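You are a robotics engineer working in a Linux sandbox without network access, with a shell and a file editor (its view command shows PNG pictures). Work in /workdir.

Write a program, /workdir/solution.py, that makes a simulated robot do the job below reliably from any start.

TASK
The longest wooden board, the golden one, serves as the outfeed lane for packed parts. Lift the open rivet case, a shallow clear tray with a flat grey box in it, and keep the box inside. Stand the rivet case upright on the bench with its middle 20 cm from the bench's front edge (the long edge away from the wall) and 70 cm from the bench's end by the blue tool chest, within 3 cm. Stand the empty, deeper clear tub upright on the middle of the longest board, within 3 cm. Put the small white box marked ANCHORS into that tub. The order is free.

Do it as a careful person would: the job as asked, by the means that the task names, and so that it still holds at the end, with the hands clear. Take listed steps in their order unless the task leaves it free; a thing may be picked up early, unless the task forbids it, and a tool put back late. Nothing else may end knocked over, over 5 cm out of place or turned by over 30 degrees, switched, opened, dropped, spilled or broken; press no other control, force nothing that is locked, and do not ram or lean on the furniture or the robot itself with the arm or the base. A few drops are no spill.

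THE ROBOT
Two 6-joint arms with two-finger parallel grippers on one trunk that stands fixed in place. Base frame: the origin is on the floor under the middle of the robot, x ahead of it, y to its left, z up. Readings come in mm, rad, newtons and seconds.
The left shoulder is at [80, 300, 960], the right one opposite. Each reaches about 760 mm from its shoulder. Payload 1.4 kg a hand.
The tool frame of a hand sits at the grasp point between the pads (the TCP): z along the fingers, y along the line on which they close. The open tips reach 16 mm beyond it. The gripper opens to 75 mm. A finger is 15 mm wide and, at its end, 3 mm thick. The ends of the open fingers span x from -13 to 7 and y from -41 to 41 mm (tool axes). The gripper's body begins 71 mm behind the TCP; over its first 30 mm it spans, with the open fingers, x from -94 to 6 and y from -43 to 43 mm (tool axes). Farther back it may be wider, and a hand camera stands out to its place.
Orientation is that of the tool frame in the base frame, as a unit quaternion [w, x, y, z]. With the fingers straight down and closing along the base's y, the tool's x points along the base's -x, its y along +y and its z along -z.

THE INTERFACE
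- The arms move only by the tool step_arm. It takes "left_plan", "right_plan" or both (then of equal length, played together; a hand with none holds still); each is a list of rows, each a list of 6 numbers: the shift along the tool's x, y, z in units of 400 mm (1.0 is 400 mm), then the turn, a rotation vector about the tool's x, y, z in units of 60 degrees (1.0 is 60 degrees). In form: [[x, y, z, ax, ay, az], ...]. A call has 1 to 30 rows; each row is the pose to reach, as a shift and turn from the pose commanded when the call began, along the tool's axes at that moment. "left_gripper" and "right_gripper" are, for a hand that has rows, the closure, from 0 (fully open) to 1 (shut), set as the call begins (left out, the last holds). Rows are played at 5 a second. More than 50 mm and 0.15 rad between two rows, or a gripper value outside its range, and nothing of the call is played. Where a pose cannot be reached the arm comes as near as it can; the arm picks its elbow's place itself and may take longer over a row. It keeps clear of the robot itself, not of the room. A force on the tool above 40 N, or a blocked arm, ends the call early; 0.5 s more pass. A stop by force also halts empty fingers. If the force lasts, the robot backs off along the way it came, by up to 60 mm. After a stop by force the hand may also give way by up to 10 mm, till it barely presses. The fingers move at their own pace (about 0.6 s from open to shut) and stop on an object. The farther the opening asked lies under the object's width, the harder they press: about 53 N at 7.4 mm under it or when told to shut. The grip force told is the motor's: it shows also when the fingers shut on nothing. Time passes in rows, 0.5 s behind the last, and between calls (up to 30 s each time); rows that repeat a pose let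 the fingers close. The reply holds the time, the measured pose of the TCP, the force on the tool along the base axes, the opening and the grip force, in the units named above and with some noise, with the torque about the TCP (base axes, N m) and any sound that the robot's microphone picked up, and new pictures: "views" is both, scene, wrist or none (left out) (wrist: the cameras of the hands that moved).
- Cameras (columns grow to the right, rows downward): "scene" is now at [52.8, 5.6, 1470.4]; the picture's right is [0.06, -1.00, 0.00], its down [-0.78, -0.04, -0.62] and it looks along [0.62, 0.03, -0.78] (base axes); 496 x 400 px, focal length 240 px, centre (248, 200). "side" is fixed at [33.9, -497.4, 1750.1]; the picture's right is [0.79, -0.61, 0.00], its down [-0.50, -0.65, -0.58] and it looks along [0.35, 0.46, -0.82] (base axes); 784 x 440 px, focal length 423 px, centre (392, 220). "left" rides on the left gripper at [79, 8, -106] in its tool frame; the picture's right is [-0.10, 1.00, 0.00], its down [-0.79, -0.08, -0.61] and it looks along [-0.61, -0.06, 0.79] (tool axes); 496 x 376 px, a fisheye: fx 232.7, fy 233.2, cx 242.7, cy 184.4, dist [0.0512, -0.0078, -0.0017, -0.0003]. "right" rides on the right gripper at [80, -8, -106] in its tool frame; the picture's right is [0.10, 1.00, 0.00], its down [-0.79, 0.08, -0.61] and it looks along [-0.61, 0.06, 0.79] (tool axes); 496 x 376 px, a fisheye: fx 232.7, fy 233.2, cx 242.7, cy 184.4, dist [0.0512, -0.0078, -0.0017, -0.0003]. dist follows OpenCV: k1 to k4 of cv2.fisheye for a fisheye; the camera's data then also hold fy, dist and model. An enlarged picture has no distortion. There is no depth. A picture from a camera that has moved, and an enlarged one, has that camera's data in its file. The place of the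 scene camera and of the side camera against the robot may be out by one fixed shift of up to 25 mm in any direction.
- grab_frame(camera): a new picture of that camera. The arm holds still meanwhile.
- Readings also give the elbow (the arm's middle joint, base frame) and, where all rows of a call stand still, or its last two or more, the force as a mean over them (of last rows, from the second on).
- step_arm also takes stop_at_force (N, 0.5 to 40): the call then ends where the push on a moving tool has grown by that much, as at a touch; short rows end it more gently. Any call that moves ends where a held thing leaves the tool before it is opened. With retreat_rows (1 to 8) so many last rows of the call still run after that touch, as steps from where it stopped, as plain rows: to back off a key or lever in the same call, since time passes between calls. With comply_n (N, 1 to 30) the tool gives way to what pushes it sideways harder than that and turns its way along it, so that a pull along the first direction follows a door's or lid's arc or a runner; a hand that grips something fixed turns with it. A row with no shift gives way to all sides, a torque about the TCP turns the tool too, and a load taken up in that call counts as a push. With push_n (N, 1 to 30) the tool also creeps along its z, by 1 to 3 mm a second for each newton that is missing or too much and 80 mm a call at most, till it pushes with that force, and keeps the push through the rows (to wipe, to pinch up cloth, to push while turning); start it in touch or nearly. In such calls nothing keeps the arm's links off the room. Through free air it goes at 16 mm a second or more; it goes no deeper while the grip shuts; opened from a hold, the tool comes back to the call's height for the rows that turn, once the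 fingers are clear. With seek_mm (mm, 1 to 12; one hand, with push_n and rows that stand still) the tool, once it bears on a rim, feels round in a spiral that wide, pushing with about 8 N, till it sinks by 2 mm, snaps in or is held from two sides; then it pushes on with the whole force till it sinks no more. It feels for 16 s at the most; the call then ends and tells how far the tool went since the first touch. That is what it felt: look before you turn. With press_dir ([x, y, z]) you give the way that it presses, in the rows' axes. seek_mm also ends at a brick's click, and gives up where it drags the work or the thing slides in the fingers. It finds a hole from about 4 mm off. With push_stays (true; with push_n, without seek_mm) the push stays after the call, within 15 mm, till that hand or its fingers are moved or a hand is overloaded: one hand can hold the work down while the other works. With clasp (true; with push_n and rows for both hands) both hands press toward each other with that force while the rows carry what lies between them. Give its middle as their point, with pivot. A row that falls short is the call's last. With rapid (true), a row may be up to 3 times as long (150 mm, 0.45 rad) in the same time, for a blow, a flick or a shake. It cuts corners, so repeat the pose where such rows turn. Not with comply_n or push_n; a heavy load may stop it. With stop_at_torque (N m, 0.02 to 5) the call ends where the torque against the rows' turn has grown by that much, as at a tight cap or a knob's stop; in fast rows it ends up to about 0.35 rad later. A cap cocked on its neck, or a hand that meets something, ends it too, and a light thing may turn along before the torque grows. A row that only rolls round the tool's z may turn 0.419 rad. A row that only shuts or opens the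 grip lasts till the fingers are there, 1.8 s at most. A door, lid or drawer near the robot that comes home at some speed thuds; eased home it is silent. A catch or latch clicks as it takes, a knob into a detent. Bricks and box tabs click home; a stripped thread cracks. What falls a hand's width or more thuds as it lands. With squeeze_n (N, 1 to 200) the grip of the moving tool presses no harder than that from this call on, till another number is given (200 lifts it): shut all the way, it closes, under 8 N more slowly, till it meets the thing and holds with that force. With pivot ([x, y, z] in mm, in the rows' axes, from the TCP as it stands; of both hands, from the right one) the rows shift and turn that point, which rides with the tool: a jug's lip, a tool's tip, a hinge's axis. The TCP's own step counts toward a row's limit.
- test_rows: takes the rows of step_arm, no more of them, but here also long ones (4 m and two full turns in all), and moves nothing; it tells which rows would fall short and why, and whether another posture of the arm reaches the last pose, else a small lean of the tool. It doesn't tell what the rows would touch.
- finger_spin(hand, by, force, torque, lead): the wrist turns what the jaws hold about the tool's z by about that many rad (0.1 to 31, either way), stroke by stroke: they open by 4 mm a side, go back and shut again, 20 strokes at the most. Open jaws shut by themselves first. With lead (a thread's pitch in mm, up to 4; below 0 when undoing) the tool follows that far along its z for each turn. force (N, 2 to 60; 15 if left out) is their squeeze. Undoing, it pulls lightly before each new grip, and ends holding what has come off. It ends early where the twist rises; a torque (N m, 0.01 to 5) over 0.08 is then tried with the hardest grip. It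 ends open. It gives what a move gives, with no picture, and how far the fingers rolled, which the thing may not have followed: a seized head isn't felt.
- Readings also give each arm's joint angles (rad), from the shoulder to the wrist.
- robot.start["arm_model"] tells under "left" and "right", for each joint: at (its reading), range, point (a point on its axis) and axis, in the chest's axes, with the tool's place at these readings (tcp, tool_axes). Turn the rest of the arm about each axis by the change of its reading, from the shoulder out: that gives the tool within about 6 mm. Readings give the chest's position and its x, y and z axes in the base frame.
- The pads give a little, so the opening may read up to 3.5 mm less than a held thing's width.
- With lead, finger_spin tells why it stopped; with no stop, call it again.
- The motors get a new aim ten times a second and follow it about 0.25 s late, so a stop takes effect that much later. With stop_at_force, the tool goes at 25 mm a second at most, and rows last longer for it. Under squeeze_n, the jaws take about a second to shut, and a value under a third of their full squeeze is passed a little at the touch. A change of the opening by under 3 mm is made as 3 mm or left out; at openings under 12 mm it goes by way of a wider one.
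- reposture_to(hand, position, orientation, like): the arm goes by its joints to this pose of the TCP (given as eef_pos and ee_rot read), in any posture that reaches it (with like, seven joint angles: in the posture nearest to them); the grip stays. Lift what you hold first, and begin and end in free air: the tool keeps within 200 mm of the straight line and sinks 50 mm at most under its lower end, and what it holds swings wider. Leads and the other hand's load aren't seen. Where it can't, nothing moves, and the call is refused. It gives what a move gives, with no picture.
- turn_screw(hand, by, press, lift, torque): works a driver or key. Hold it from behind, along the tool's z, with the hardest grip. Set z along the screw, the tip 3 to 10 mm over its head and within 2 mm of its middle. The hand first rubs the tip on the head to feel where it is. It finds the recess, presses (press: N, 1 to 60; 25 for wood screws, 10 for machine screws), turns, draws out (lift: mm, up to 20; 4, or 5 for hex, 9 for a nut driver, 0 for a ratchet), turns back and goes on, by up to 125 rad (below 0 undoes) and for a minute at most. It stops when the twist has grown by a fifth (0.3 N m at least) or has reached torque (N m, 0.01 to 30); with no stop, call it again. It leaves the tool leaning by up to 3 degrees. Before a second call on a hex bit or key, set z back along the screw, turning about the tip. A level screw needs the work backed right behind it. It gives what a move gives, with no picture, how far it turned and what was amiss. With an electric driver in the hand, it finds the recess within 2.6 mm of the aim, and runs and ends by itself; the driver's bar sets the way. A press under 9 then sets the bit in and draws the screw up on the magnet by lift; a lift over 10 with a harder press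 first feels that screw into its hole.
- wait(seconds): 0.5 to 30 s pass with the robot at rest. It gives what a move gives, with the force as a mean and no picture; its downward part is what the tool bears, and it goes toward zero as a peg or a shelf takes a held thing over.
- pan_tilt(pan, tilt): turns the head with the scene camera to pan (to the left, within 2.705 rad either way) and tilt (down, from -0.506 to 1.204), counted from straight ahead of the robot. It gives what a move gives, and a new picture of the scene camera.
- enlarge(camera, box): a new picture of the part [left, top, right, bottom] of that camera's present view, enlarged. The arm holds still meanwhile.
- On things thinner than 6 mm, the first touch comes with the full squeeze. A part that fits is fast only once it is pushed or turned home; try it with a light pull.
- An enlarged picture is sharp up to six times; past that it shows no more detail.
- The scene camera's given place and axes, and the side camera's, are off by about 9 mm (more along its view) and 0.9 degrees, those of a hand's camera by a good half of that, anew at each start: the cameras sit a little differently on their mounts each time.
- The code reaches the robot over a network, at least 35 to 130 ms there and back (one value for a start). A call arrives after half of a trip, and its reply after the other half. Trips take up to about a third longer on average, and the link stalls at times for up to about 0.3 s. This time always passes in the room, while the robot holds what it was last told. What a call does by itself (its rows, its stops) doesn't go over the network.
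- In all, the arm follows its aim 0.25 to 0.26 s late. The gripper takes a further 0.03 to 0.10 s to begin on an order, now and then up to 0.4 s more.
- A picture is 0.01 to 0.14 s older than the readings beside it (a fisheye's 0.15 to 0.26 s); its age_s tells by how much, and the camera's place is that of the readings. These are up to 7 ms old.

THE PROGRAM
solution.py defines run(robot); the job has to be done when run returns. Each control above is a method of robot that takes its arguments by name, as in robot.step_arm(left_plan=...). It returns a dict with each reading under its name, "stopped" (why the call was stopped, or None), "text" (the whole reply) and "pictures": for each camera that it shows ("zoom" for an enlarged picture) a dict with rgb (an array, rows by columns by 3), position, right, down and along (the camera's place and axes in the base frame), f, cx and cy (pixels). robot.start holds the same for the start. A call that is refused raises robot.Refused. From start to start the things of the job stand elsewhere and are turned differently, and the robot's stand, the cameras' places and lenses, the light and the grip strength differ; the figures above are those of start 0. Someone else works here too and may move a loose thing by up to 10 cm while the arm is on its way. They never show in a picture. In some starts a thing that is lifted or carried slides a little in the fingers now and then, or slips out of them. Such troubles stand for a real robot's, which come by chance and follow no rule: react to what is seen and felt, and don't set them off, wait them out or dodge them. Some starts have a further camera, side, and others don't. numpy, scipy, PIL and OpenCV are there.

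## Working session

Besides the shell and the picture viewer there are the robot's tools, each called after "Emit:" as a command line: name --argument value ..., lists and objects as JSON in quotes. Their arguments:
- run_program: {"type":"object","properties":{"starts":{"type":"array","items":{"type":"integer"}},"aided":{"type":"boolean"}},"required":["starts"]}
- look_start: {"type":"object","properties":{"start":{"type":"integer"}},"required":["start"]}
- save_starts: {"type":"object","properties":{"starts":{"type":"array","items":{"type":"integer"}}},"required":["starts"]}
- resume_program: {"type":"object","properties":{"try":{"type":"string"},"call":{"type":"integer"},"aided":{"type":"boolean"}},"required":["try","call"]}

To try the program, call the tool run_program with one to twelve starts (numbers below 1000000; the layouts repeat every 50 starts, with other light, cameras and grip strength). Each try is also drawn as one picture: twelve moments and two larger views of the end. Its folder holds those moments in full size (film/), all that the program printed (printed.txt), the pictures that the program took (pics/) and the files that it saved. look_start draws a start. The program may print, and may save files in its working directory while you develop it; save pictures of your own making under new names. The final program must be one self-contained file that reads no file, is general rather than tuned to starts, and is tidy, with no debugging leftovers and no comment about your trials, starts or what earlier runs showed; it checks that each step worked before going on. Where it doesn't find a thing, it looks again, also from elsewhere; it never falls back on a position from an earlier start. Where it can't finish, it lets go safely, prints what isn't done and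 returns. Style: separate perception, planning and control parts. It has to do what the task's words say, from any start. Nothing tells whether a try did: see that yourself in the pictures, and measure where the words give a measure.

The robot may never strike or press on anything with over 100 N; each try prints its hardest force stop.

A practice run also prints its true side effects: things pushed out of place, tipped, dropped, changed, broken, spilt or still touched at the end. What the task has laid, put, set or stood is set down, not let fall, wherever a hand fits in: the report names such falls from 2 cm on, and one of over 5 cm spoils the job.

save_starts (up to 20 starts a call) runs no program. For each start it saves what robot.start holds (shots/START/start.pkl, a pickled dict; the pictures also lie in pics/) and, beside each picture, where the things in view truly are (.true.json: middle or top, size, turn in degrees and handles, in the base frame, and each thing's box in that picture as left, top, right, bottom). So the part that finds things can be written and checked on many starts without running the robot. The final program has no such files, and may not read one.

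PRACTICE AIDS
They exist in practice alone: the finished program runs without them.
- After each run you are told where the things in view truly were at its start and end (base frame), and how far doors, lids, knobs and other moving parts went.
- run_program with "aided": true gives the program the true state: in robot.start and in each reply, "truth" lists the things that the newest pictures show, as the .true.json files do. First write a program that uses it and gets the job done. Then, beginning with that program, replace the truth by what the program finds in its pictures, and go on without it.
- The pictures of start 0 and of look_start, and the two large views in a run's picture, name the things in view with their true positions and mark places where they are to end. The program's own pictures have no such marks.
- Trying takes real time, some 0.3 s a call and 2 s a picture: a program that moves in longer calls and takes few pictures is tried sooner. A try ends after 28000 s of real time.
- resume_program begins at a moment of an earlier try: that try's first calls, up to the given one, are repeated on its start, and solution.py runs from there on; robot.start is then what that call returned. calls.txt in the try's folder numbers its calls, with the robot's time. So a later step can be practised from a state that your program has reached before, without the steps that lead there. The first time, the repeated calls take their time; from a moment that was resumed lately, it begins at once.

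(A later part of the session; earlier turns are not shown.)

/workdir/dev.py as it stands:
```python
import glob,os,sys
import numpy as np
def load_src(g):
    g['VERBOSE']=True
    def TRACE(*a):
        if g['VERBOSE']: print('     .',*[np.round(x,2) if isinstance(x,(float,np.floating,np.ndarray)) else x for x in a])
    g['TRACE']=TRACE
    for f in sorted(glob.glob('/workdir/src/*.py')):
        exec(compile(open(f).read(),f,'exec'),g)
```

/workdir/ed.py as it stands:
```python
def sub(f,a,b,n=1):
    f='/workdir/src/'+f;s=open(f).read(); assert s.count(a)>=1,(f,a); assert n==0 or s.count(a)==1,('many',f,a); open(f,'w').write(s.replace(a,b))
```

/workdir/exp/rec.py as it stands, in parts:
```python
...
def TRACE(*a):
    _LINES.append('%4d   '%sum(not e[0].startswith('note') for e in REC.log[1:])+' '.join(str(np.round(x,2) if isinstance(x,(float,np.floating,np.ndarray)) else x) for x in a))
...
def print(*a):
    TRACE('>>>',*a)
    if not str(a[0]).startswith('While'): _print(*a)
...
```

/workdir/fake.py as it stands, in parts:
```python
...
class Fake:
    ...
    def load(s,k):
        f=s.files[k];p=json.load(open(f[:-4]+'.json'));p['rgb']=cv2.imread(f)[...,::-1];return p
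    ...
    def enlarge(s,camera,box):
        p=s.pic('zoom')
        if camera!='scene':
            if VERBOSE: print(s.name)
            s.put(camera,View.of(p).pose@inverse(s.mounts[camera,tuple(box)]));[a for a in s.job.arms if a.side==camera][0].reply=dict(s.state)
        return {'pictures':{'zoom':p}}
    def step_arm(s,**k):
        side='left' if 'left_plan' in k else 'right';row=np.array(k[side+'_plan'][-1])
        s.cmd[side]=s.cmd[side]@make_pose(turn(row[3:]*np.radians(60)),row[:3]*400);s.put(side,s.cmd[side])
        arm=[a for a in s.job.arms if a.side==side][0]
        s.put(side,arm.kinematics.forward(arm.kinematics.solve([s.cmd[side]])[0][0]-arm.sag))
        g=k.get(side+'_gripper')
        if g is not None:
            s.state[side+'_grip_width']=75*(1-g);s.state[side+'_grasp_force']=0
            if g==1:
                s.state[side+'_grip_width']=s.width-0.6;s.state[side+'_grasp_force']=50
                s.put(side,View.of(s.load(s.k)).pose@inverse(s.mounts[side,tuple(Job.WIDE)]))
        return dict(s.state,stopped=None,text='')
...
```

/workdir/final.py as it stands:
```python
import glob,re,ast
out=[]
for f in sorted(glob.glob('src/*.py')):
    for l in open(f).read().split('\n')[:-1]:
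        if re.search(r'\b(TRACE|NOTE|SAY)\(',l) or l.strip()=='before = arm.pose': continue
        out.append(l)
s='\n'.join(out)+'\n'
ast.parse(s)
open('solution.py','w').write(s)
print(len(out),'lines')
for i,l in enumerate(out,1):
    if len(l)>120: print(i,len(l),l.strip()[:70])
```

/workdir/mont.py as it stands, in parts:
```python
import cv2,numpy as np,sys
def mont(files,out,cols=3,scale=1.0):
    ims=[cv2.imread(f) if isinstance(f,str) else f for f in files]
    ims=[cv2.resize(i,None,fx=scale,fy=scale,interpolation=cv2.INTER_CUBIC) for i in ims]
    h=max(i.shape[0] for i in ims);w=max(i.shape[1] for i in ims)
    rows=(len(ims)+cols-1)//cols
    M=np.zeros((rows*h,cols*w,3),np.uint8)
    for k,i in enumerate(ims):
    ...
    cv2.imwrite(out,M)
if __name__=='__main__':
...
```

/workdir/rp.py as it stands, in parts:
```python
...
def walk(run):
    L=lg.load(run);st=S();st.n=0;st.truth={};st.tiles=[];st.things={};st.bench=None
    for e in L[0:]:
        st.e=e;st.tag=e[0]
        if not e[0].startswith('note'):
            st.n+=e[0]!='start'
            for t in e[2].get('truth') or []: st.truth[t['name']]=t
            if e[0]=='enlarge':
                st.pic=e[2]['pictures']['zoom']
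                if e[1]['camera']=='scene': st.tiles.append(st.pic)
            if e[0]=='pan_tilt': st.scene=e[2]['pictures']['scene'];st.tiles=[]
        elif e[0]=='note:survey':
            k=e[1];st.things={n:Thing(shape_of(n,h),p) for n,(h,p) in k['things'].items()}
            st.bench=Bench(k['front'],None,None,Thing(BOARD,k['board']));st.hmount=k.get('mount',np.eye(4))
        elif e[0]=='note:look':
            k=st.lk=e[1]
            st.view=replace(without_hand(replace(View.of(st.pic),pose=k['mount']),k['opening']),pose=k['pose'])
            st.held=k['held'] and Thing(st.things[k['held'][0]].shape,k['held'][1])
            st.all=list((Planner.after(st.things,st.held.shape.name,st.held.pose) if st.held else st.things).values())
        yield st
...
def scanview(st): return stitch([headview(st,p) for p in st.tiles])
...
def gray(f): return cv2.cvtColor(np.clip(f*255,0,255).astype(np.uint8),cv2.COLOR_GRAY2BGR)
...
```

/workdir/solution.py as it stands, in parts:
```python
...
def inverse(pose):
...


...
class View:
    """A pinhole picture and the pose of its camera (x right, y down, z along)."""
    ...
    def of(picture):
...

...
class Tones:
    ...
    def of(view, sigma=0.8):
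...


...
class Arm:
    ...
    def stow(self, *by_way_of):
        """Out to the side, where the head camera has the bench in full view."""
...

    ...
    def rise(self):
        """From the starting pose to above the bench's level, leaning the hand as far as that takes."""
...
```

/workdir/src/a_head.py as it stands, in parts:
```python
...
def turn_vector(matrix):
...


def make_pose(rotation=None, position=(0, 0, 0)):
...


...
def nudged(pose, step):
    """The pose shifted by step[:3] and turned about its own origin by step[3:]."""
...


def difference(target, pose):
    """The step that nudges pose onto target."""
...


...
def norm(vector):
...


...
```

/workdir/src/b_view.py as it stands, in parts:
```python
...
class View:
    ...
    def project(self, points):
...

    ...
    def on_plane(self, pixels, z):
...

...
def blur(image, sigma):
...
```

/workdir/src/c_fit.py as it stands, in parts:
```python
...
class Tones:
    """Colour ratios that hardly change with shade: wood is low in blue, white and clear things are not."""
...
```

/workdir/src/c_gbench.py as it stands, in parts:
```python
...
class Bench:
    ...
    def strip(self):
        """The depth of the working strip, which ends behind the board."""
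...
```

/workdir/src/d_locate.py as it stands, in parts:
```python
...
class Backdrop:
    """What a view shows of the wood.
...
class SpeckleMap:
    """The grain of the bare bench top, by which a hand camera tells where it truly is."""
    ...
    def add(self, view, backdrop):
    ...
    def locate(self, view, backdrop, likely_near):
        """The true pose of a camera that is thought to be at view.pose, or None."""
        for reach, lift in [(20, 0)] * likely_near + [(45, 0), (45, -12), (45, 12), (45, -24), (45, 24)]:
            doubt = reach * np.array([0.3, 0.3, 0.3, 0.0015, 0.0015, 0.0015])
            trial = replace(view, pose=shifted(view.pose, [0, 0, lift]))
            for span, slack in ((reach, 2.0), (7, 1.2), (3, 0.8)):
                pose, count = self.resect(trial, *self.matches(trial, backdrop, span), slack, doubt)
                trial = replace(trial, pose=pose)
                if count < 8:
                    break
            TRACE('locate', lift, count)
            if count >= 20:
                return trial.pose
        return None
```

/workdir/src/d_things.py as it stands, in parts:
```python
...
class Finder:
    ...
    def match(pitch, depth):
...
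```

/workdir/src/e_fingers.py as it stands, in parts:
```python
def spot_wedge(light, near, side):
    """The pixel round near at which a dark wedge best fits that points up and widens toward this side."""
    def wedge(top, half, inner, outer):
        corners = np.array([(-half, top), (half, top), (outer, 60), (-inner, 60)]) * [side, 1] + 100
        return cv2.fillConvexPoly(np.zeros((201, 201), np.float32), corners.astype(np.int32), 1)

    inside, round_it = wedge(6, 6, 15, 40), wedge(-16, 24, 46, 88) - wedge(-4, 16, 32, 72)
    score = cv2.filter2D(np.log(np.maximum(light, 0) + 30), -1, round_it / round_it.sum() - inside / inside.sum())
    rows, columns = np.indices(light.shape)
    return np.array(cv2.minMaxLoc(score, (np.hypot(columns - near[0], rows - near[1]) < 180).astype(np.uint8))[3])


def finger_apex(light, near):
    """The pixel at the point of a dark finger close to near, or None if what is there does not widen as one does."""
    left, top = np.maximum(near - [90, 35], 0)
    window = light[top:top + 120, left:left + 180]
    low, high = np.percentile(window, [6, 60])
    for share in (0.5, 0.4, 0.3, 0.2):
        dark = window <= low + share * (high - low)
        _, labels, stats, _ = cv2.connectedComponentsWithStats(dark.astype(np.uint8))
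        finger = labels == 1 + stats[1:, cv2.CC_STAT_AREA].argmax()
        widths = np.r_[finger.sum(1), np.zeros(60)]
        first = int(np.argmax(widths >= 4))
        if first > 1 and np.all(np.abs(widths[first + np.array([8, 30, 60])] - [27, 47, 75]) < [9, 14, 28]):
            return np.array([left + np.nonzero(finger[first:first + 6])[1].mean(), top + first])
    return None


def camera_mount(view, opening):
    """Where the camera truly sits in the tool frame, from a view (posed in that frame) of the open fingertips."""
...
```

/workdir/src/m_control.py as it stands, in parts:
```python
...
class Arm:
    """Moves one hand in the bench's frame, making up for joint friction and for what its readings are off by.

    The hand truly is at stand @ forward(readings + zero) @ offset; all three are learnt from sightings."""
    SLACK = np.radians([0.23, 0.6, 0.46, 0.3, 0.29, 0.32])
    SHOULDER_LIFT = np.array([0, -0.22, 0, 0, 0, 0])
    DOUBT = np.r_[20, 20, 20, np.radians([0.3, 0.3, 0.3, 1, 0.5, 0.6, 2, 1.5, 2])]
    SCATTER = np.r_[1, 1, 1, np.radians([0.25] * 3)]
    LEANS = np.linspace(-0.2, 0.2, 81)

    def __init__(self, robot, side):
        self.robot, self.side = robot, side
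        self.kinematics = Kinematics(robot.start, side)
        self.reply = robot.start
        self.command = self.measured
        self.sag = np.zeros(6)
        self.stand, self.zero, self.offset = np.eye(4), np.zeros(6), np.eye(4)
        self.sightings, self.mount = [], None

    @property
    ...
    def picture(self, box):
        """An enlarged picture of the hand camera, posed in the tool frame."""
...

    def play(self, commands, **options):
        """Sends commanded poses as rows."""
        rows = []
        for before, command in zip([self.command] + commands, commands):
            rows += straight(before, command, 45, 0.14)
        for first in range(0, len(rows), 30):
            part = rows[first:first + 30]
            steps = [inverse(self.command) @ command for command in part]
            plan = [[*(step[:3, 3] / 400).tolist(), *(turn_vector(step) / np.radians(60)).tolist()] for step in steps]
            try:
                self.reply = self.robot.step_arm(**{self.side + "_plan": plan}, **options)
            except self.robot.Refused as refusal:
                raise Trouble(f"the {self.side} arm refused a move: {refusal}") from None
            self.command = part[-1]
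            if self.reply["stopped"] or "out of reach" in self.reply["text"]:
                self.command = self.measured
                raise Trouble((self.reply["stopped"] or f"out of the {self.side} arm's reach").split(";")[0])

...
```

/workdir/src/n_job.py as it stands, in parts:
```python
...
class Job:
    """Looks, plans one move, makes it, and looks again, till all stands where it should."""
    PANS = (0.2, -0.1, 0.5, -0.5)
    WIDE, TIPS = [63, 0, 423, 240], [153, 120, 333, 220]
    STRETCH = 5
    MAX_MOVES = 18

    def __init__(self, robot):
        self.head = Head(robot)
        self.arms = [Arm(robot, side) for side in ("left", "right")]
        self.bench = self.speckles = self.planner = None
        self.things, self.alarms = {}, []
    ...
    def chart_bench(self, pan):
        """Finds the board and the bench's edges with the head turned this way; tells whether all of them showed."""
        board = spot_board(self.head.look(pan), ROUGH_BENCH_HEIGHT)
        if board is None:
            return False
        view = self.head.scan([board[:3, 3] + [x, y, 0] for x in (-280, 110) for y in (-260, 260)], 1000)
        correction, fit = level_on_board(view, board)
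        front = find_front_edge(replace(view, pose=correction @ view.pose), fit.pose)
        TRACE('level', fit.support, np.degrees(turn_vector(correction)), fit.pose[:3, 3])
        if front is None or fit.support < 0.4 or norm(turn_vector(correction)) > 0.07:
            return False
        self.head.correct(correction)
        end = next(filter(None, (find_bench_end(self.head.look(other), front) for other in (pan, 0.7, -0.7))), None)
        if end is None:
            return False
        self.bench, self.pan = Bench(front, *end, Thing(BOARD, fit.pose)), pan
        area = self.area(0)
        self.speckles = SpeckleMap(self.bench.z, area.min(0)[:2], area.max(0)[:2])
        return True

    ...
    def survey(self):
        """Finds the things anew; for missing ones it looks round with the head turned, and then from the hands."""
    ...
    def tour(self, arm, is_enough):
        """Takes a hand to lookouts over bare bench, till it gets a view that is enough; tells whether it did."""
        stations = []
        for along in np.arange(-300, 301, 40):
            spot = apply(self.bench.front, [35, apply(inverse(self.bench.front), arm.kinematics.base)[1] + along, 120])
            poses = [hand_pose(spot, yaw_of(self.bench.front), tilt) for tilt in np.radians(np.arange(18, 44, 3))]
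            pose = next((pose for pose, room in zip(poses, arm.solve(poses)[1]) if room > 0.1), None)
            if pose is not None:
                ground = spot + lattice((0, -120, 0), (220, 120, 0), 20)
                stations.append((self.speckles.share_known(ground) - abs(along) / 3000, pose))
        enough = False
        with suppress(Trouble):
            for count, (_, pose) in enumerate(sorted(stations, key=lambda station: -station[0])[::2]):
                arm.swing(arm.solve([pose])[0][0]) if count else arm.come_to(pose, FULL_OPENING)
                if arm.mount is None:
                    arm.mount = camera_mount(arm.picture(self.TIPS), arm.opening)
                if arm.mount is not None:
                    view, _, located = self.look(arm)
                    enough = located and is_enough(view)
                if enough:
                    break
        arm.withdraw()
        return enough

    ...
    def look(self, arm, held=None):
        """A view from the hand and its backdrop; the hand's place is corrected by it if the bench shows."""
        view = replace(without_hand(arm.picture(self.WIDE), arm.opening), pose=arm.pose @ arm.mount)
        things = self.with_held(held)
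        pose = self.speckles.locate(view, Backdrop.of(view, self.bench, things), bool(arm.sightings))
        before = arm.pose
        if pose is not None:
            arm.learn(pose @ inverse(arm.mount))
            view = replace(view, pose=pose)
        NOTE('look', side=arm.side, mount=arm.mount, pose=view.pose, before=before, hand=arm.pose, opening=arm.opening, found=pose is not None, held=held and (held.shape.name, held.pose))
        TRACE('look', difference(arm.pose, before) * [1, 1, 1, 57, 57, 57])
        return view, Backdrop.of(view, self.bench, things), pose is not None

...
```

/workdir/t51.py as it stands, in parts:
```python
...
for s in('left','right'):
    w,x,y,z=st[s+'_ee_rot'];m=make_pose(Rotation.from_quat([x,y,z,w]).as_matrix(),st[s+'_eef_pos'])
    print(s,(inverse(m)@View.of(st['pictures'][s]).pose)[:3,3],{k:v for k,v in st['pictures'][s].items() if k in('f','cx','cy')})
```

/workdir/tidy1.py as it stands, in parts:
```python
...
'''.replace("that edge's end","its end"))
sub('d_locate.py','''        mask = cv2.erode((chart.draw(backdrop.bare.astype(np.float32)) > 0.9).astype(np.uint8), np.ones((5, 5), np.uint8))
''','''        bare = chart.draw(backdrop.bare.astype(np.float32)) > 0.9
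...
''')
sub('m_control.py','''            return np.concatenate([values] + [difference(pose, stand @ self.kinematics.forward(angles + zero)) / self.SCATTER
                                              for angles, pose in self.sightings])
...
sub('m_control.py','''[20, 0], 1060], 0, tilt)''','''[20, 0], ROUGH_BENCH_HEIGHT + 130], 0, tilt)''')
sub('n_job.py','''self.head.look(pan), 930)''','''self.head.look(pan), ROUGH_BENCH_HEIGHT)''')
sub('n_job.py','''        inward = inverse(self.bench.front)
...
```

View /workdir/view/a.png

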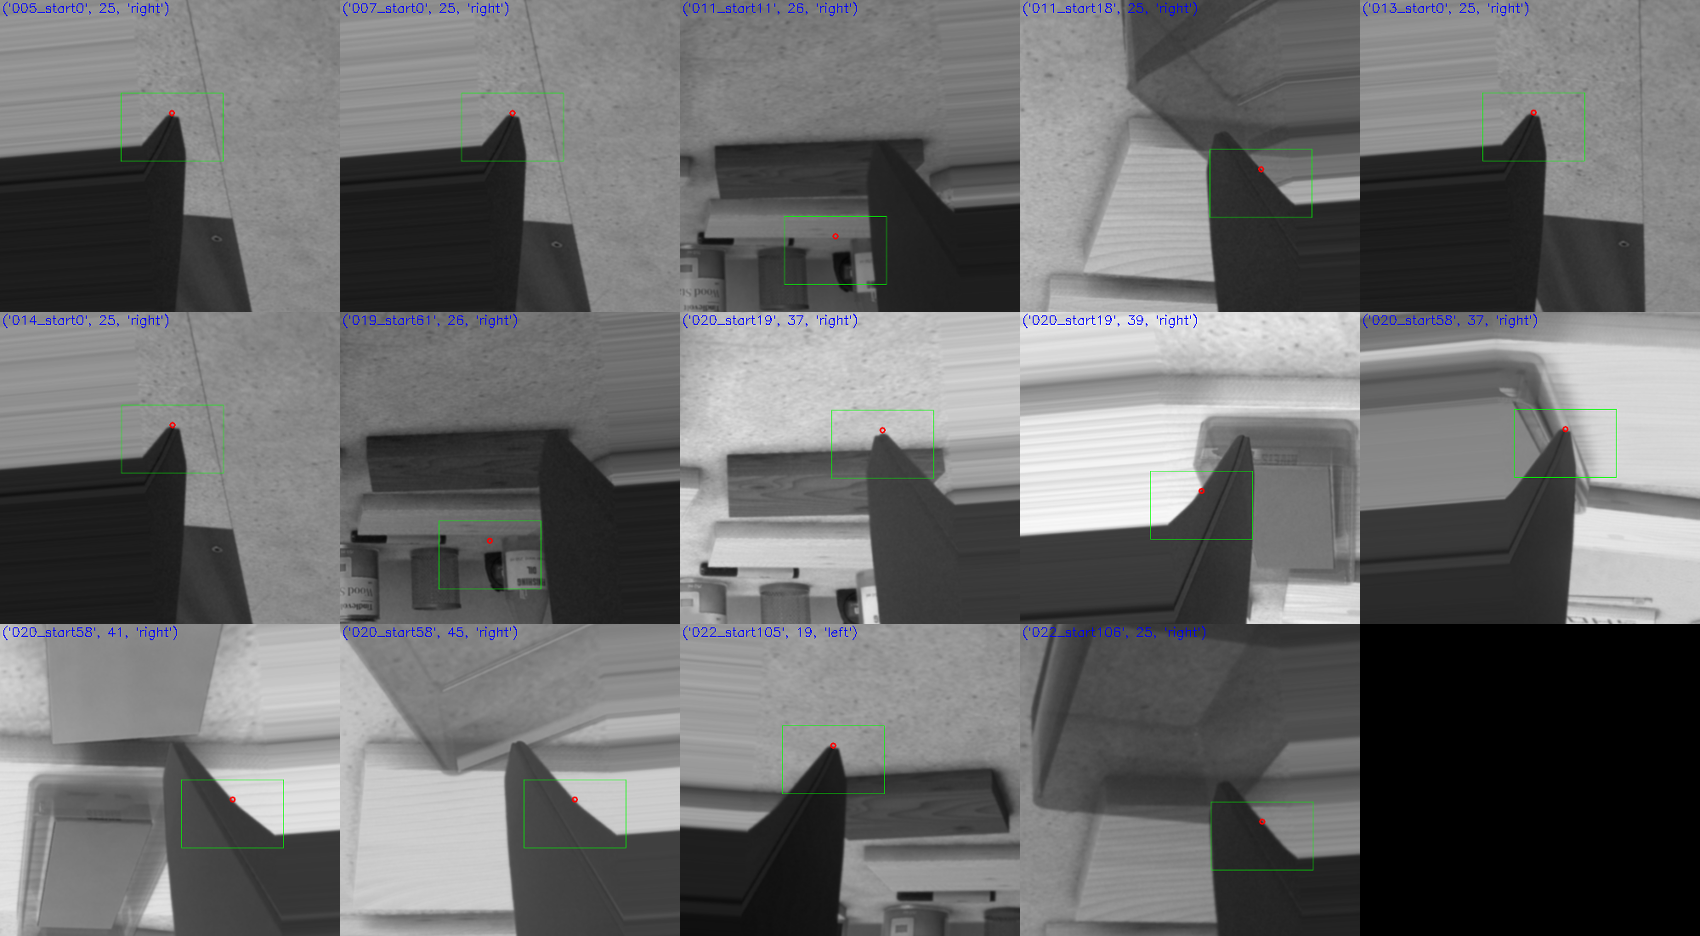

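```bash
cd /workdir && python3 - <<'E'
from ed import sub
sub('e_fingers.py','''    inside, round_it = wedge(6, 6, 15, 40), wedge(-16, 24, 46, 88) - wedge(-4, 16, 32, 72)
    score = cv2.filter2D(np.log(np.maximum(light, 0) + 30), -1, round_it / round_it.sum() - inside / inside.sum())
    rows, columns = np.indices(light.shape)
    return np.array(cv2.minMaxLoc(score, (np.hypot(columns - near[0], rows - near[1]) < 180).astype(np.uint8))[3])
''','''    band, is_left = wedge(-16, 24, 46, 88) - wedge(-4, 16, 32, 72), np.arange(201) < 100
    inside, left, right = (cv2.filter2D(np.log(np.maximum(light, 0) + 30), -1, part / part.sum())
                           for part in (wedge(6, 6, 15, 40), band * is_left, band * ~is_left))
    rows, columns = np.indices(light.shape)
    within = np.hypot(columns - near[0], rows - near[1]) < 180
    return np.array(cv2.minMaxLoc(np.minimum(left, right) - inside, within.astype(np.uint8))[3])
''')
sub('n_job.py','[153, 120, 333, 220]','[123, 110, 363, 230]')
E
OMP_NUM_THREADS=1 python3 t52.py; cat > exp/e_tips.py <<'E'

def _only(self):
    for arm in self.arms:
        arm.rise(); arm.stow()
    self.chart_bench(0.2); self.survey()
    for arm in self.arms:
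        def more(view):
            ms=[camera_mount(replace(v,pose=inverse(arm.measured)@v.pose),arm.opening) for v in (View.of(REC.enlarge(camera=arm.side,box=b)['pictures']['zoom']) for b in ([153,120,333,220],self.TIPS))]
            TRACE('>>> tips',arm.side,[None if m is None else np.round(m[:3,3],2).tolist() for m in ms])
            more.n+=1
            return more.n>=2
        more.n=0
        self.tour(arm,more)
Job.run=_only
Job.left_to_do=lambda self:[]
E
cat src/*.py exp/e_tips.py exp/rec.py > solution.py
```

```text
new ('020_start58', 37, 'right') [-3.12  3.   -2.28] 0.9096632422316185
new ('022_start105', 26, 'right') [ 8.43 -2.56 -0.05] 2.66289576861974
new ('023_start37', 32, 'right') [17.72  2.72 -5.43] 11.499922697524017
new ('023_start37', 34, 'right') [17.59  2.7  -5.38] 11.22445229613843
new ('023_start37', 37, 'right') [17.74  2.7  -5.46] 11.52971081728001
new ('023_start37', 39, 'right') [17.58  2.72 -5.36] 11.207516771057326
new ('023_start37', 42, 'right') [17.53  2.7  -5.29] 11.128199819980287
new ('023_start37', 44, 'right') [17.69  2.71 -5.37] 11.436585611747661
new ('023_start37', 49, 'right') [17.36  2.63 -5.09] 10.861538992818897
244 [(('005_start0', 25, 'right'), True), (('007_start0', 25, 'right'), True), (('011_start11', 26, 'right'), False), (('013_start0', 25, 'right'), True), (('014_start0', 25, 'right'), True), (('019_start61', 26, 'right'), False), (('020_start19', 37, 'right'), False), (('020_start58', 41, 'right'), False), (('022_start105', 19, 'left'), False), (('023_start37', 47, 'right'), False)]
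[ 0.21  0.07  0.19] [ 0.04  0.01  0.03] [-0.01  0.   -0.  ] [  6.27   7.82   8.16   8.21   8.27  10.86  11.13  11.21  11.22  11.44  11.5   11.53] 0.22812059570531376
```

Emit:
run_program --starts '[0,37,58,1,13,19]' --aided true

```text
start 0: the program ran to its end; ended at 60 s after 41 calls; force stops 0; side effects: none; picture: runs/025_start0/film.png
truly, at the start (base frame, mm): rivet case middle [540.0, 10.0, 950.0], turned -90.0 degrees; bench wing top top [820.0, 280.0, 920.0], turned -90.0 degrees; wall anchor tub middle [406.0, -133.0, 946.0], turned -94.0 degrees; oak sign board middle [540.0, -30.0, 929.0], turned -90.0 degrees; box of anchors middle [391.0, 193.0, 940.0], turned -55.0 degrees; box of rivets middle [540.0, 10.0, 950.0], turned -90.0 degrees; walnut blank middle [690.0, 245.0, 929.0], turned -84.0 degrees; sanding block middle [685.0, 405.0, 935.0], turned -18.0 degrees; sponge middle [675.0, 515.0, 936.0]
truly, at the end (base frame, mm): rivet case middle [540.0, 10.0, 950.0], turned -90.0 degrees; bench wing top top [820.0, 280.0, 920.0], turned -90.0 degrees; wall anchor tub middle [406.0, -133.0, 946.0], turned -94.0 degrees; oak sign board middle [540.0, -30.0, 929.0], turned -90.0 degrees; box of anchors middle [391.0, 193.0, 940.0], turned -55.0 degrees
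All is in place.

start 37: the program ran to its end; ended at 61 s after 41 calls; force stops 0; side effects: none; picture: runs/025_start37/film.png
truly, at the start (base frame, mm): rivet case middle [590.0, -140.0, 950.0], turned -90.0 degrees; bench wing top top [870.0, 130.0, 920.0], turned -90.0 degrees; wall anchor tub middle [435.0, -309.0, 946.0], turned 170.0 degrees; oak sign board middle [590.0, -180.0, 929.0], turned -90.0 degrees; box of anchors middle [450.0, 77.0, 940.0], turned 166.0 degrees; sponge middle [725.0, 365.0, 936.0]; rubber stamp middle [700.0, 475.0, 959.0], turned -78.0 degrees; sanding block middle [735.0, 255.0, 935.0], turned -18.0 degrees
truly, at the end (base frame, mm): rivet case middle [590.0, -140.0, 950.0], turned -90.0 degrees; bench wing top top [870.0, 130.0, 920.0], turned -90.0 degrees; wall anchor tub middle [435.0, -309.0, 946.0], turned 170.0 degrees; oak sign board middle [590.0, -180.0, 929.0], turned -90.0 degrees; box of anchors middle [450.0, 77.0, 940.0], turned 166.0 degrees
All is in place.

start 58: the program ran to its end; ended at 72 s after 42 calls; force stops 0; side effects: none; picture: runs/025_start58/film.png
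truly, at the start (base frame, mm): rivet case middle [590.0, -140.0, 950.0], turned -90.0 degrees; bench wing top top [870.0, 130.0, 920.0], turned -90.0 degrees; wall anchor tub middle [429.0, -292.0, 946.0], turned 34.0 degrees; oak sign board middle [590.0, -180.0, 929.0], turned -90.0 degrees; box of anchors middle [450.0, -146.0, 940.0], turned 8.0 degrees; box of rivets middle [590.0, -140.0, 950.0], turned -90.0 degrees; sponge middle [725.0, 365.0, 936.0]; sanding block middle [735.0, 255.0, 935.0], turned -18.0 degrees; rubber stamp middle [700.0, 475.0, 959.0], turned -78.0 degrees
truly, at the end (base frame, mm): rivet case middle [590.0, -140.0, 950.0], turned -90.0 degrees; bench wing top top [870.0, 130.0, 920.0], turned -90.0 degrees; wall anchor tub middle [429.0, -292.0, 946.0], turned 34.0 degrees; oak sign board middle [590.0, -180.0, 929.0], turned -90.0 degrees; box of anchors middle [450.0, -146.0, 940.0], turned 8.0 degrees
All is in place.

start 1: the program ran to its end; ended at 63 s after 39 calls; force stops 0; side effects: none; picture: runs/025_start1/film.png
truly, at the start (base frame, mm): rivet case middle [590.0, -90.0, 950.0], turned -90.0 degrees; bench wing top top [870.0, 180.0, 920.0], turned -90.0 degrees; wall anchor tub middle [429.0, -174.0, 946.0], turned -80.0 degrees; oak sign board middle [590.0, -130.0, 929.0], turned -90.0 degrees; box of anchors middle [422.0, 39.0, 940.0], turned 68.0 degrees; box of rivets middle [590.0, -90.0, 950.0], turned -90.0 degrees; sanding block middle [735.0, 305.0, 935.0], turned -18.0 degrees; sponge middle [725.0, 415.0, 936.0]
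truly, at the end (base frame, mm): rivet case middle [590.0, -90.0, 950.0], turned -90.0 degrees; bench wing top top [870.0, 180.0, 920.0], turned -90.0 degrees; wall anchor tub middle [429.0, -174.0, 946.0], turned -80.0 degrees; oak sign board middle [590.0, -130.0, 929.0], turned -90.0 degrees; box of anchors middle [422.0, 39.0, 940.0], turned 68.0 degrees
All is in place.

start 13: the program ran to its end; ended at 59 s after 39 calls; force stops 0; side effects: none; picture: runs/025_start13/film.png
truly, at the start (base frame, mm): rivet case middle [590.0, -90.0, 950.0], turned -90.0 degrees; bench wing top top [870.0, 180.0, 920.0], turned -90.0 degrees; wall anchor tub middle [422.0, -256.0, 946.0], turned 85.0 degrees; oak sign board middle [590.0, -130.0, 929.0], turned -90.0 degrees; box of anchors middle [421.0, 82.0, 940.0], turned -134.0 degrees; box of rivets middle [590.0, -90.0, 950.0], turned -90.0 degrees; sanding block middle [735.0, 305.0, 935.0], turned -18.0 degrees; sponge middle [725.0, 415.0, 936.0]
truly, at the end (base frame, mm): rivet case middle [590.0, -90.0, 950.0], turned -90.0 degrees; bench wing top top [870.0, 180.0, 920.0], turned -90.0 degrees; wall anchor tub middle [422.0, -256.0, 946.0], turned 85.0 degrees; oak sign board middle [590.0, -130.0, 929.0], turned -90.0 degrees; box of anchors middle [421.0, 82.0, 940.0], turned -134.0 degrees
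All is in place.

start 19: the program ran to its end; ended at 69 s after 41 calls; force stops 0; side effects: none; picture: runs/025_start19/film.png
truly, at the start (base frame, mm): rivet case middle [590.0, -140.0, 950.0], turned -90.0 degrees; bench wing top top [870.0, 130.0, 920.0], turned -90.0 degrees; wall anchor tub middle [450.0, -252.0, 946.0], turned 118.0 degrees; oak sign board middle [590.0, -180.0, 929.0], turned -90.0 degrees; box of anchors middle [435.0, -49.0, 940.0], turned -174.0 degrees; box of rivets middle [590.0, -140.0, 950.0], turned -90.0 degrees; sponge middle [725.0, 365.0, 936.0]; sanding block middle [735.0, 255.0, 935.0], turned -18.0 degrees; rubber stamp middle [700.0, 475.0, 959.0], turned -78.0 degrees
truly, at the end (base frame, mm): rivet case middle [590.0, -140.0, 950.0], turned -90.0 degrees; bench wing top top [870.0, 130.0, 920.0], turned -90.0 degrees; wall anchor tub middle [450.0, -252.0, 946.0], turned 118.0 degrees; oak sign board middle [590.0, -180.0, 929.0], turned -90.0 degrees; box of anchors middle [435.0, -49.0, 940.0], turned -174.0 degrees
All is in place.
```

```bash
cd /workdir && python3 final.py >/dev/null; grep -H "tips" runs/025*/trace.txt | sed 's/runs.025_//;s/.trace.txt//' | cut -c1-130; grep -h " look \| mount " runs/025_start37/trace.txt
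```

```text
start0:  24   >>> tips left [[75.9, 7.63, -103.47], [75.88, 7.6, -103.3]]
start0:  28   >>> tips left [None, None]
start0:  35   >>> tips right [None, [73.9, 1.18, -105.72]]
start0:  39   >>> tips right [None, [73.24, 1.0, -105.26]]
start1:  23   >>> tips left [[75.1, 12.92, -102.17], [75.19, 12.93, -102.08]]
start1:  27   >>> tips left [[75.16, 13.12, -102.1], [75.18, 13.08, -101.95]]
start1:  34   >>> tips right [[73.68, -3.39, -105.65], [73.75, -3.41, -105.51]]
start1:  38   >>> tips right [[74.04, -3.52, -105.46], [74.05, -3.5, -105.35]]
start13:  23   >>> tips left [[87.42, 6.14, -107.09], [87.36, 6.12, -106.98]]
start13:  27   >>> tips left [[87.26, 6.11, -107.22], [87.27, 6.07, -107.1]]
start13:  34   >>> tips right [[78.87, -11.12, -102.95], [78.86, -11.12, -102.85]]
start13:  38   >>> tips right [[78.84, -11.21, -102.88], [78.86, -11.22, -102.82]]
start19:  23   >>> tips left [[83.7, 14.53, -117.62], [83.62, 14.47, -117.51]]
start19:  27   >>> tips left [[83.82, 14.17, -117.78], [83.92, 14.14, -117.76]]
start19:  35   >>> tips right [[75.88, -10.21, -105.3], [75.83, -10.24, -105.22]]
start19:  39   >>> tips right [[75.92, -9.97, -105.28], [76.07, -10.01, -105.29]]
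start37:  25   >>> tips left [[86.45, 11.76, -112.95], [86.48, 11.74, -112.83]]
start37:  29   >>> tips left [None, None]
start37:  36   >>> tips right [[96.13, -6.05, -108.96], [96.34, -6.04, -109.01]]
start37:  40   >>> tips right [[96.1, -5.98, -108.7], [95.99, -5.97, -108.53]]
start58:  23   >>> tips left [[73.0, 6.62, -98.2], [73.02, 6.61, -98.12]]
start58:  27   >>> tips left [[72.91, 6.57, -98.07], None]
start58:  37   >>> tips right [[76.13, -5.32, -108.07], [76.11, -5.35, -107.88]]
start58:  41   >>> tips right [[72.61, -6.59, -102.53], [73.61, -6.18, -104.09]]
  22   mount 3.34 [ 1.58  0.97 -1.7  -0.41  0.12  0.31]
  23   look [ 0.07 -8.94 -6.82  1.5   1.06 -0.23]
  24   mount 3.49 [ 1.56  0.97 -1.71 -0.53  0.11  0.51]
  25   mount 3.28 [ 1.56  0.97 -1.68 -0.41  0.12  0.31]
  27   look [-0.71  0.26 -1.02 -0.01  0.11 -0.09]
  33   mount 11.26 [ 4.44  0.64 -1.24 -0.35  0.77  0.04]
  34   look [ -3.17 -13.4   -5.22  -0.65  -1.28  -3.8 ]
  35   mount 11.01 [ 4.39  0.64 -1.22 -0.35  0.76  0.04]
  36   mount 11.27 [ 4.44  0.64 -1.24 -0.35  0.77  0.04]
  38   look [ 0.93  1.7  -0.14 -0.09  0.04  0.21]
  39   mount 10.8 [ 4.34  0.56 -1.17 -0.47  0.76  0.25]
  40   mount 10.63 [ 4.32  0.57 -1.13 -0.47  0.76  0.25]
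```

```bash
cd /workdir && cat > t54.py <<'E'
from rp import *
import pickle,rp
rp.VERBOSE=False
ims=[];fa=finger_apex
def spy(light,near):
    a=fa(light,near);x,y=np.maximum(near-[110,70],0)
    im=gray(light/400);cv2.circle(im,tuple(near.tolist()),2,(0,0,255),1)
    if a is not None: cv2.circle(im,tuple(np.rint(a).astype(int).tolist()),4,(0,255,0),1)
    im=im[y:y+180,x:x+220].copy();cv2.putText(im,K,(2,14),0,.5,(255,0,0),1);ims.append(im)
    return a
rp.finger_apex=spy
for run,ns in (('025_start58',(28,37,41)),('025_start0',(28,35,39)),('025_start37',(29,40))):
    L=[e for e in lg.load(run) if not e[0].startswith('note')]
    for n in ns:
        n=n if L[n][0]=='enlarge' else n-1
        side=L[n][1]['camera'];last=[e for e in L[:n] if e[0]=='step_arm'][-1][2]
        w,x,y,z=last[side+'_ee_rot'];m=make_pose(Rotation.from_quat([x,y,z,w]).as_matrix(),last[side+'_eef_pos'])
        v=View.of(L[n][2]['pictures']['zoom']);K='%s %d'%(run[9:],n);camera_mount(replace(v,pose=inverse(m)@v.pose),75)
mont(ims,'view/a.png',6,1.2)
E
OMP_NUM_THREADS=1 python3 t54.py
```

```text
(no output)
```

View /workdir/view/a.png

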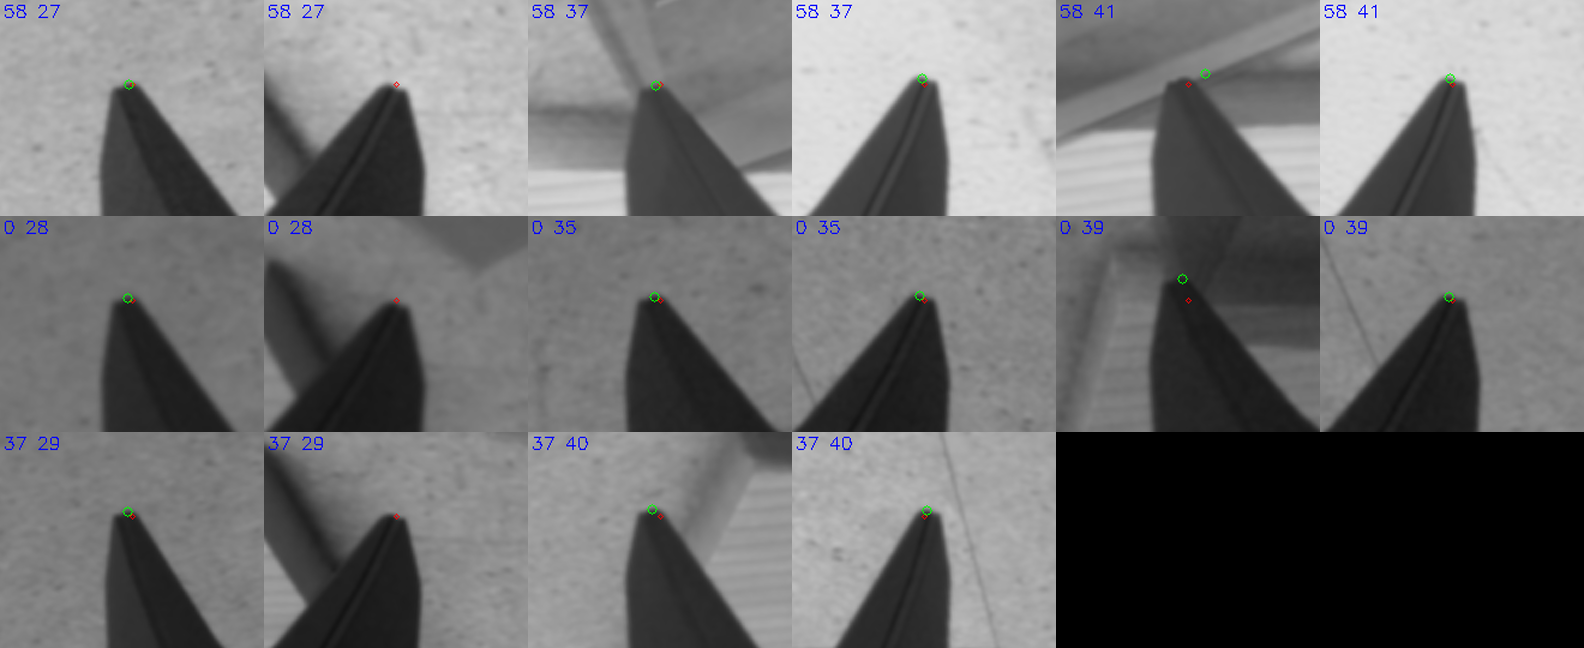

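```bash
cd /workdir && python3 - <<'E'
from ed import sub
sub('e_fingers.py','''    left, top = np.maximum(near - [90, 35], 0)
    window = light[top:top + 120, left:left + 180]
''','''    left, top = np.maximum(near - [55, 30], 0)
    window = light[top:top + 90, left:left + 110]
''')
sub('e_fingers.py','''np.zeros(60)]''','''np.zeros(40)]''')
sub('e_fingers.py','''np.array([8, 30, 60])] - [27, 47, 75]) < [9, 14, 28])''','''np.array([8, 22, 40])] - [27, 41, 57]) < [8, 11, 17])''')
sub('m_control.py','''        self.sightings, self.mount = [], None
''','''        self.sightings, self.mount, self.mounts_seen = [], None, []
''')
sub('m_control.py','''    def play(self, commands, **options):''','''    def calibrate_camera(self):
        """Looks at the fingertips; the camera's mount is known once two such looks agree."""
        mount = camera_mount(self.picture(self.TIPS), self.opening)
        if mount is not None:
            if any(norm(difference(mount, other)[:3]) < 1 for other in self.mounts_seen):
                self.mount = mount
            self.mounts_seen.append(mount)

    def play(self, commands, **options):''')
sub('m_control.py','''    LEANS = np.linspace(-0.2, 0.2, 81)
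''','''    LEANS = np.linspace(-0.2, 0.2, 81)
    WIDE, TIPS = [63, 0, 423, 240], [123, 110, 363, 230]
''')
sub('n_job.py','''    WIDE, TIPS = [63, 0, 423, 240], [123, 110, 363, 230]
''','')
sub('n_job.py','arm.mount = camera_mount(arm.picture(self.TIPS), arm.opening)','arm.calibrate_camera()')
sub('n_job.py','arm.picture(self.WIDE)','arm.picture(arm.WIDE)')
E
sed -i 's/Job.WIDE/Arm.WIDE/' fake.py; sed -i 's/list(kw\[.box.\])==Job.TIPS/list(kw["box"]) in (Arm.TIPS,[153,120,333,220])/' t44.py; OMP_NUM_THREADS=1 python3 t44.py
cat > t55.py <<'E'
from rp import *
import pickle,rp,collections
rp.VERBOSE=False
D={k:v for k,v in pickle.load(open('tips.pkl','rb')).items() if v[4]>70};R=collections.defaultdict(list);bad=[]
for k,(rgb,pose,f,c,op) in D.items():
    m=camera_mount(View(rgb,pose,f,c,np.ones(rgb.shape[:2],np.uint8)),op)
    if m is None: bad.append(k)
    else: R[k[0].split('start')[1],k[2]].append((k[:2],difference(m,pose)[:3]))
print(len(D),bad);dev=[]
for key,l in R.items():
    if len(l)<2: continue
    med=np.median([x[1] for x in l],0)
    for k,x in l:
        dev.append(norm(x-med))
        if dev[-1]>0.7: print(key,k,len(l),x-med)
print(np.percentile(dev,[50,90,99]))
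E
OMP_NUM_THREADS=1 python3 t55.py
```

```text
315 60
297 [('011_start11', 26, 'right'), ('019_start61', 26, 'right'), ('020_start19', 37, 'right'), ('020_start19', 39, 'right'), ('020_start58', 41, 'right')]
[ 0.18  0.39  0.55]
```

```bash
cd /workdir && cat > t56.py <<'E'
from rp import *
import glob,pickle,re
R={};later=[]
for d in sorted(glob.glob('runs/0[12]*/log.pkl')):
    run=d.split('/')[1];k=int(run.split('start')[1]);seen=set();z=None
    for tag,kw,r in pickle.load(open(d,'rb')):
        if tag=='note:survey': z=kw['front'][2,3]
        if tag=='note:look' and kw['found'] and z:
            a=kw['before']@kw['mount'];b=kw['pose']
            v=View(None,b,250.,np.zeros(2),None);g=b[:3,3]*[1,1,0]+[60,0,z]
            px=v.project(g);e=replace(v,pose=a).on_plane(px,z)-g
            row=np.r_[e[:2],(a-b)[2,3],np.degrees(difference(a,b)[3:])]
            if kw['side'] not in seen: R[k,kw['side']]=row
            else: later.append(row)
            seen.add(kw['side'])
A=np.array(list(R.values()));print(len(A),'first looks: ground dx dy, camera dz, rot');print(A.mean(0),A.std(0),A.min(0),A.max(0),sep='\n')
A=np.array(later);print(len(A),'later');print(A.std(0),A.min(0),A.max(0),sep='\n')
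E
OMP_NUM_THREADS=1 python3 t56.py; grep -h " level " runs/02[1-5]*/trace.txt | tr -d '[]' | awk '{print $3, sqrt($4*$4+$5*$5), $NF-920}' | sort -k2 -n | tail -4
```

```text
120 first looks: ground dx dy, camera dz, rot
[ 2.25 -1.55  5.49  0.02  0.13 -0.26]
[ 13.18  12.62   7.54   1.53   2.2    2.09]
[-27.16 -25.93 -12.4   -3.29  -5.59  -4.97]
[ 36.83  34.88  21.54   3.94   5.45   5.48]
2196 later
[ 1.83  3.74  1.44  0.6   0.36  0.28]
[-15.13  -7.34  -6.26  -7.3  -11.    -1.06]
[  54.46  153.51   52.13   23.53    1.53    9.73]
0.82 1.15953 5.69
0.67 1.60963 -5.43
0.67 1.94997 -12.75
0.88 2.16945 -6.6
```

```bash
cd /workdir && python3 - <<'E'
from ed import sub
sub('d_locate.py','''        for reach, lift in [(20, 0)] * likely_near + [(45, 0), (45, -12), (45, 12), (45, -24), (45, 24)]:
''','''        searches = list(itertools.product((45,) if likely_near else (45, 80), (0, -12, 12, -24, 24)))
        for reach, lift in [(20, 0)] * likely_near + searches:
''')
sub('n_job.py','norm(turn_vector(correction)) > 0.07','norm(turn_vector(correction)) > 0.1')
E
sed -i "s/    run=d.split('\/')\[1\];k=/    if '019_start58' in d: continue\n    run=d.split('\/')[1];k=/" t56.py; OMP_NUM_THREADS=1 python3 t56.py | tail -4
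cat > t57.py <<'E'
from rp import *
import rp,glob
rp.VERBOSE=False
rng=np.random.default_rng(0)
for d in sorted(glob.glob('runs/021*'))[:8]:
    run=d[5:];sm=None;seen=set();out=[]
    for st in walk(run):
        if st.tag=='note:survey' and sm is None:
            v=scanview(st);b=st.bench;c=b.board.pose[:3,3]
            sm=SpeckleMap(b.z,c[:2]-[230,340],c[:2]+[130,490]);sm.add(v,Backdrop.of(v,b,st.things.values()))
        if st.tag=='note:look' and st.lk['side'] not in seen:
            seen.add(st.lk['side'])
            for k in range(3):
                a=rng.uniform(0,6.3);e=np.r_[62*np.cos(a),62*np.sin(a),rng.uniform(-25,25),np.radians(rng.normal(0,2.5,3))]
                v=replace(st.view,pose=nudged(st.view.pose,e));t0=time.time()
                p=sm.locate(v,Backdrop.of(v,st.bench,st.all),False)
                out.append('None' if p is None else '%.1f'%norm(difference(p,st.view.pose)[:3]))
            if len(seen)==2: break
    print(run,out,'%.1fs'%(time.time()-t0))
E
OMP_NUM_THREADS=1 python3 t57.py
```

```text
2196 later
[ 1.83  3.74  1.44  0.6   0.36  0.28]
[-15.13  -7.34  -6.26  -7.3  -11.    -1.06]
[  54.46  153.51   52.13   23.53    1.53    9.73]
021_start108 ['0.2', '0.1', '0.2', '0.0', '0.0', '0.2'] 0.6s
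021_start58 ['0.0', '0.0', '0.1', '0.1', '0.1', '0.1'] 1.0s
021_start70 ['0.7', '0.1', '0.1', '0.8', '0.4', '0.5'] 0.9s
021_start71 ['0.4', '0.5', '0.7', '0.1', '0.4', '0.3'] 0.9s
021_start72 ['0.3', '0.1', '0.1', '0.4', '0.1', '0.1'] 1.3s
021_start73 ['0.2', '0.2', '0.3', '0.3', '0.3', '0.2'] 1.0s
021_start74 ['0.9', '0.2', '0.7', '0.9', '0.9', '0.8'] 1.2s
021_start75 ['0.2', '0.3', '0.2', '1.2', '0.5', '0.2'] 1.2s
```

```bash
cd /workdir && sed -i "s/            else: later.append(row)/            else:\n                later.append(row)\n                if norm(row[:3])>12: print(run,kw['side'],row,kw['held'] and kw['held'][0])/" t56.py; OMP_NUM_THREADS=1 python3 t56.py | head -12
```

```text
010_start10 right [-15.13 153.51  52.13  23.53 -11.     9.73] box of anchors
010_start13 right [25.76  8.97  1.51  1.59 -3.39  0.81] None
010_start13 right [54.46 14.11  9.33  1.67 -8.15  0.51] None
010_start14 right [13.18 -5.6  11.59 -7.3   0.3   1.22] None
011_start8 right [-5.94 10.58 -0.22  2.03 -0.69  0.16] None
012_start8 right [-5.6  10.95 -0.13  1.44 -0.74 -0.16] None
012_start8 right [14.62  2.51  9.75  0.62 -2.33  0.16] box of anchors
014_start6 right [-4.53 13.5  -0.8  -0.23 -0.04  0.1 ] None
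014_start6 right [-2.07 12.62  0.81  0.02 -0.08  0.09] None
014_start6 right [-3.43 12.79 -0.11  0.04 -0.1   0.01] box of anchors
019_start56 right [-5.86 12.09 -0.39  0.23  1.41  0.32] None
019_start59 right [11.52  4.55  4.75  0.51 -0.85  0.15] rivet case
```

```bash
cd /workdir && cat > t58.py <<'E'
from rp import *
import rp,glob,pickle,re,collections
rp.VERBOSE=False
V=collections.defaultdict(list)
for f in sorted(glob.glob('runs/019*/trace.txt')+glob.glob('runs/02*/trace.txt')):
    if '019_start58' in f: continue
    for l in open(f):
        m=re.match(r'\s*\d+\s+thing (.*) (\d+) (\S+) (\S+) (\S+)$',l.strip('\n'))
        if m: V['sup '+m[1]].append((float(m[3]),f[5:17]));V['glow '+m[1]].append((float(m[4]),f[5:17]))
        m=re.match(r'\s*\d+\s+content (.*) (\S+) (\S+)$',l.strip('\n'))
        if m: V['cgrey '+m[1]].append((float(m[2]),f[5:17]));V['cglow '+m[1]].append((float(m[3]),f[5:17]))
        m=re.match(r'\s*\d+\s+board (\S+)',l)
        if m: V['board'].append((float(m[1]),f[5:17]))
for k,l in V.items():
    a=np.array([x[0] for x in l]);print(k,len(a),np.percentile(a,[0,2,10,50,90,98,100]),min(l)[1],max(l)[1])
a=np.sort([x[0] for x in V['cglow box of anchors']]);print(a[np.argmax(np.diff(a))-3:][:8])
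seen=set();rows=[]
for d in sorted(glob.glob('runs/0[12]*/pics'),reverse=True):
    k=int(d.split('start')[1].split('/')[0])
    fs=sorted(glob.glob(d+'/*scene.png'))
    if k in seen or len(fs)<3: continue
    seen.add(k);rgb=cv2.imread(fs[2])[...,::-1].copy();b=blur(Tones.of(View(rgb,None,0,0,0),0.5).blue,4);r=[k]
    for th in (0.15,0.25,0.3):
        n,_,st,_=cv2.connectedComponentsWithStats((b>th).astype(np.uint8));ar=np.sort(np.r_[st[1:,4],0,0])[::-1];r+=list(ar[:2])
    r+=[np.median(b[:25,200:400])*100,b.max()*100];rows.append(r)
A=np.array(rows);print(len(A));print(A.min(0),np.median(A,0),A.max(0),A.std(0),sep='\n')
E
OMP_NUM_THREADS=1 python3 t58.py
```

```text
board 202 [ 0.55  0.63  0.73  0.84  0.91  0.95  0.97] 020_start19/ 019_start55/
sup box of anchors 173 [ 0.62  0.7   0.77  1.    1.    1.    1.  ] 019_start66/ 025_start13/
glow box of anchors 173 [-0.66 -0.62  0.5   0.56  0.58  0.62  0.63] 019_start50/ 021_start70/
sup tub 202 [ 0.71  0.75  0.85  0.95  1.    1.    1.  ] 022_start103 022_start113
glow tub 202 [-0.26 -0.19 -0.11 -0.02  0.37  0.51  0.66] 021_start79/ 021_start73/
sup rivet case 202 [ 0.82  0.87  0.94  0.99  1.    1.    1.  ] 019_start50/ 025_start19/
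glow rivet case 202 [ 0.15  0.18  0.21  0.24  0.3   0.34  0.36] 021_start72/ 021_start58/
cgrey box of rivets 202 [ 0.29  0.31  0.32  0.33  0.33  0.34  0.34] 020_start19/ 025_start0/t
cglow box of rivets 202 [ 0.16  0.19  0.23  0.27  0.44  0.48  0.5 ] 021_start72/ 020_start50/
cgrey box of anchors 35 [ 0.27  0.27  0.27  0.29  0.29  0.29  0.3 ] 019_start54/ 021_start74/
cglow box of anchors 35 [ 0.33  0.34  0.36  0.46  0.67  0.76  0.77] 021_start75/ 021_start73/
[ 0.65  0.66  0.67  0.68  0.76  0.77]
76
[   0.   3124.      0.    619.      0.    317.      0.    -10.28   36.13]
[  37.5  5826.5    43.5  2682.    211.   1050.5   167.     -2.31   43.44]
[  113.    8869.    5032.    7518.    1511.    5245.     744.       9.95    55.82]
[   35.34  1320.79   571.88  1596.72   287.97  1035.71   137.08     3.79     4.27]
```

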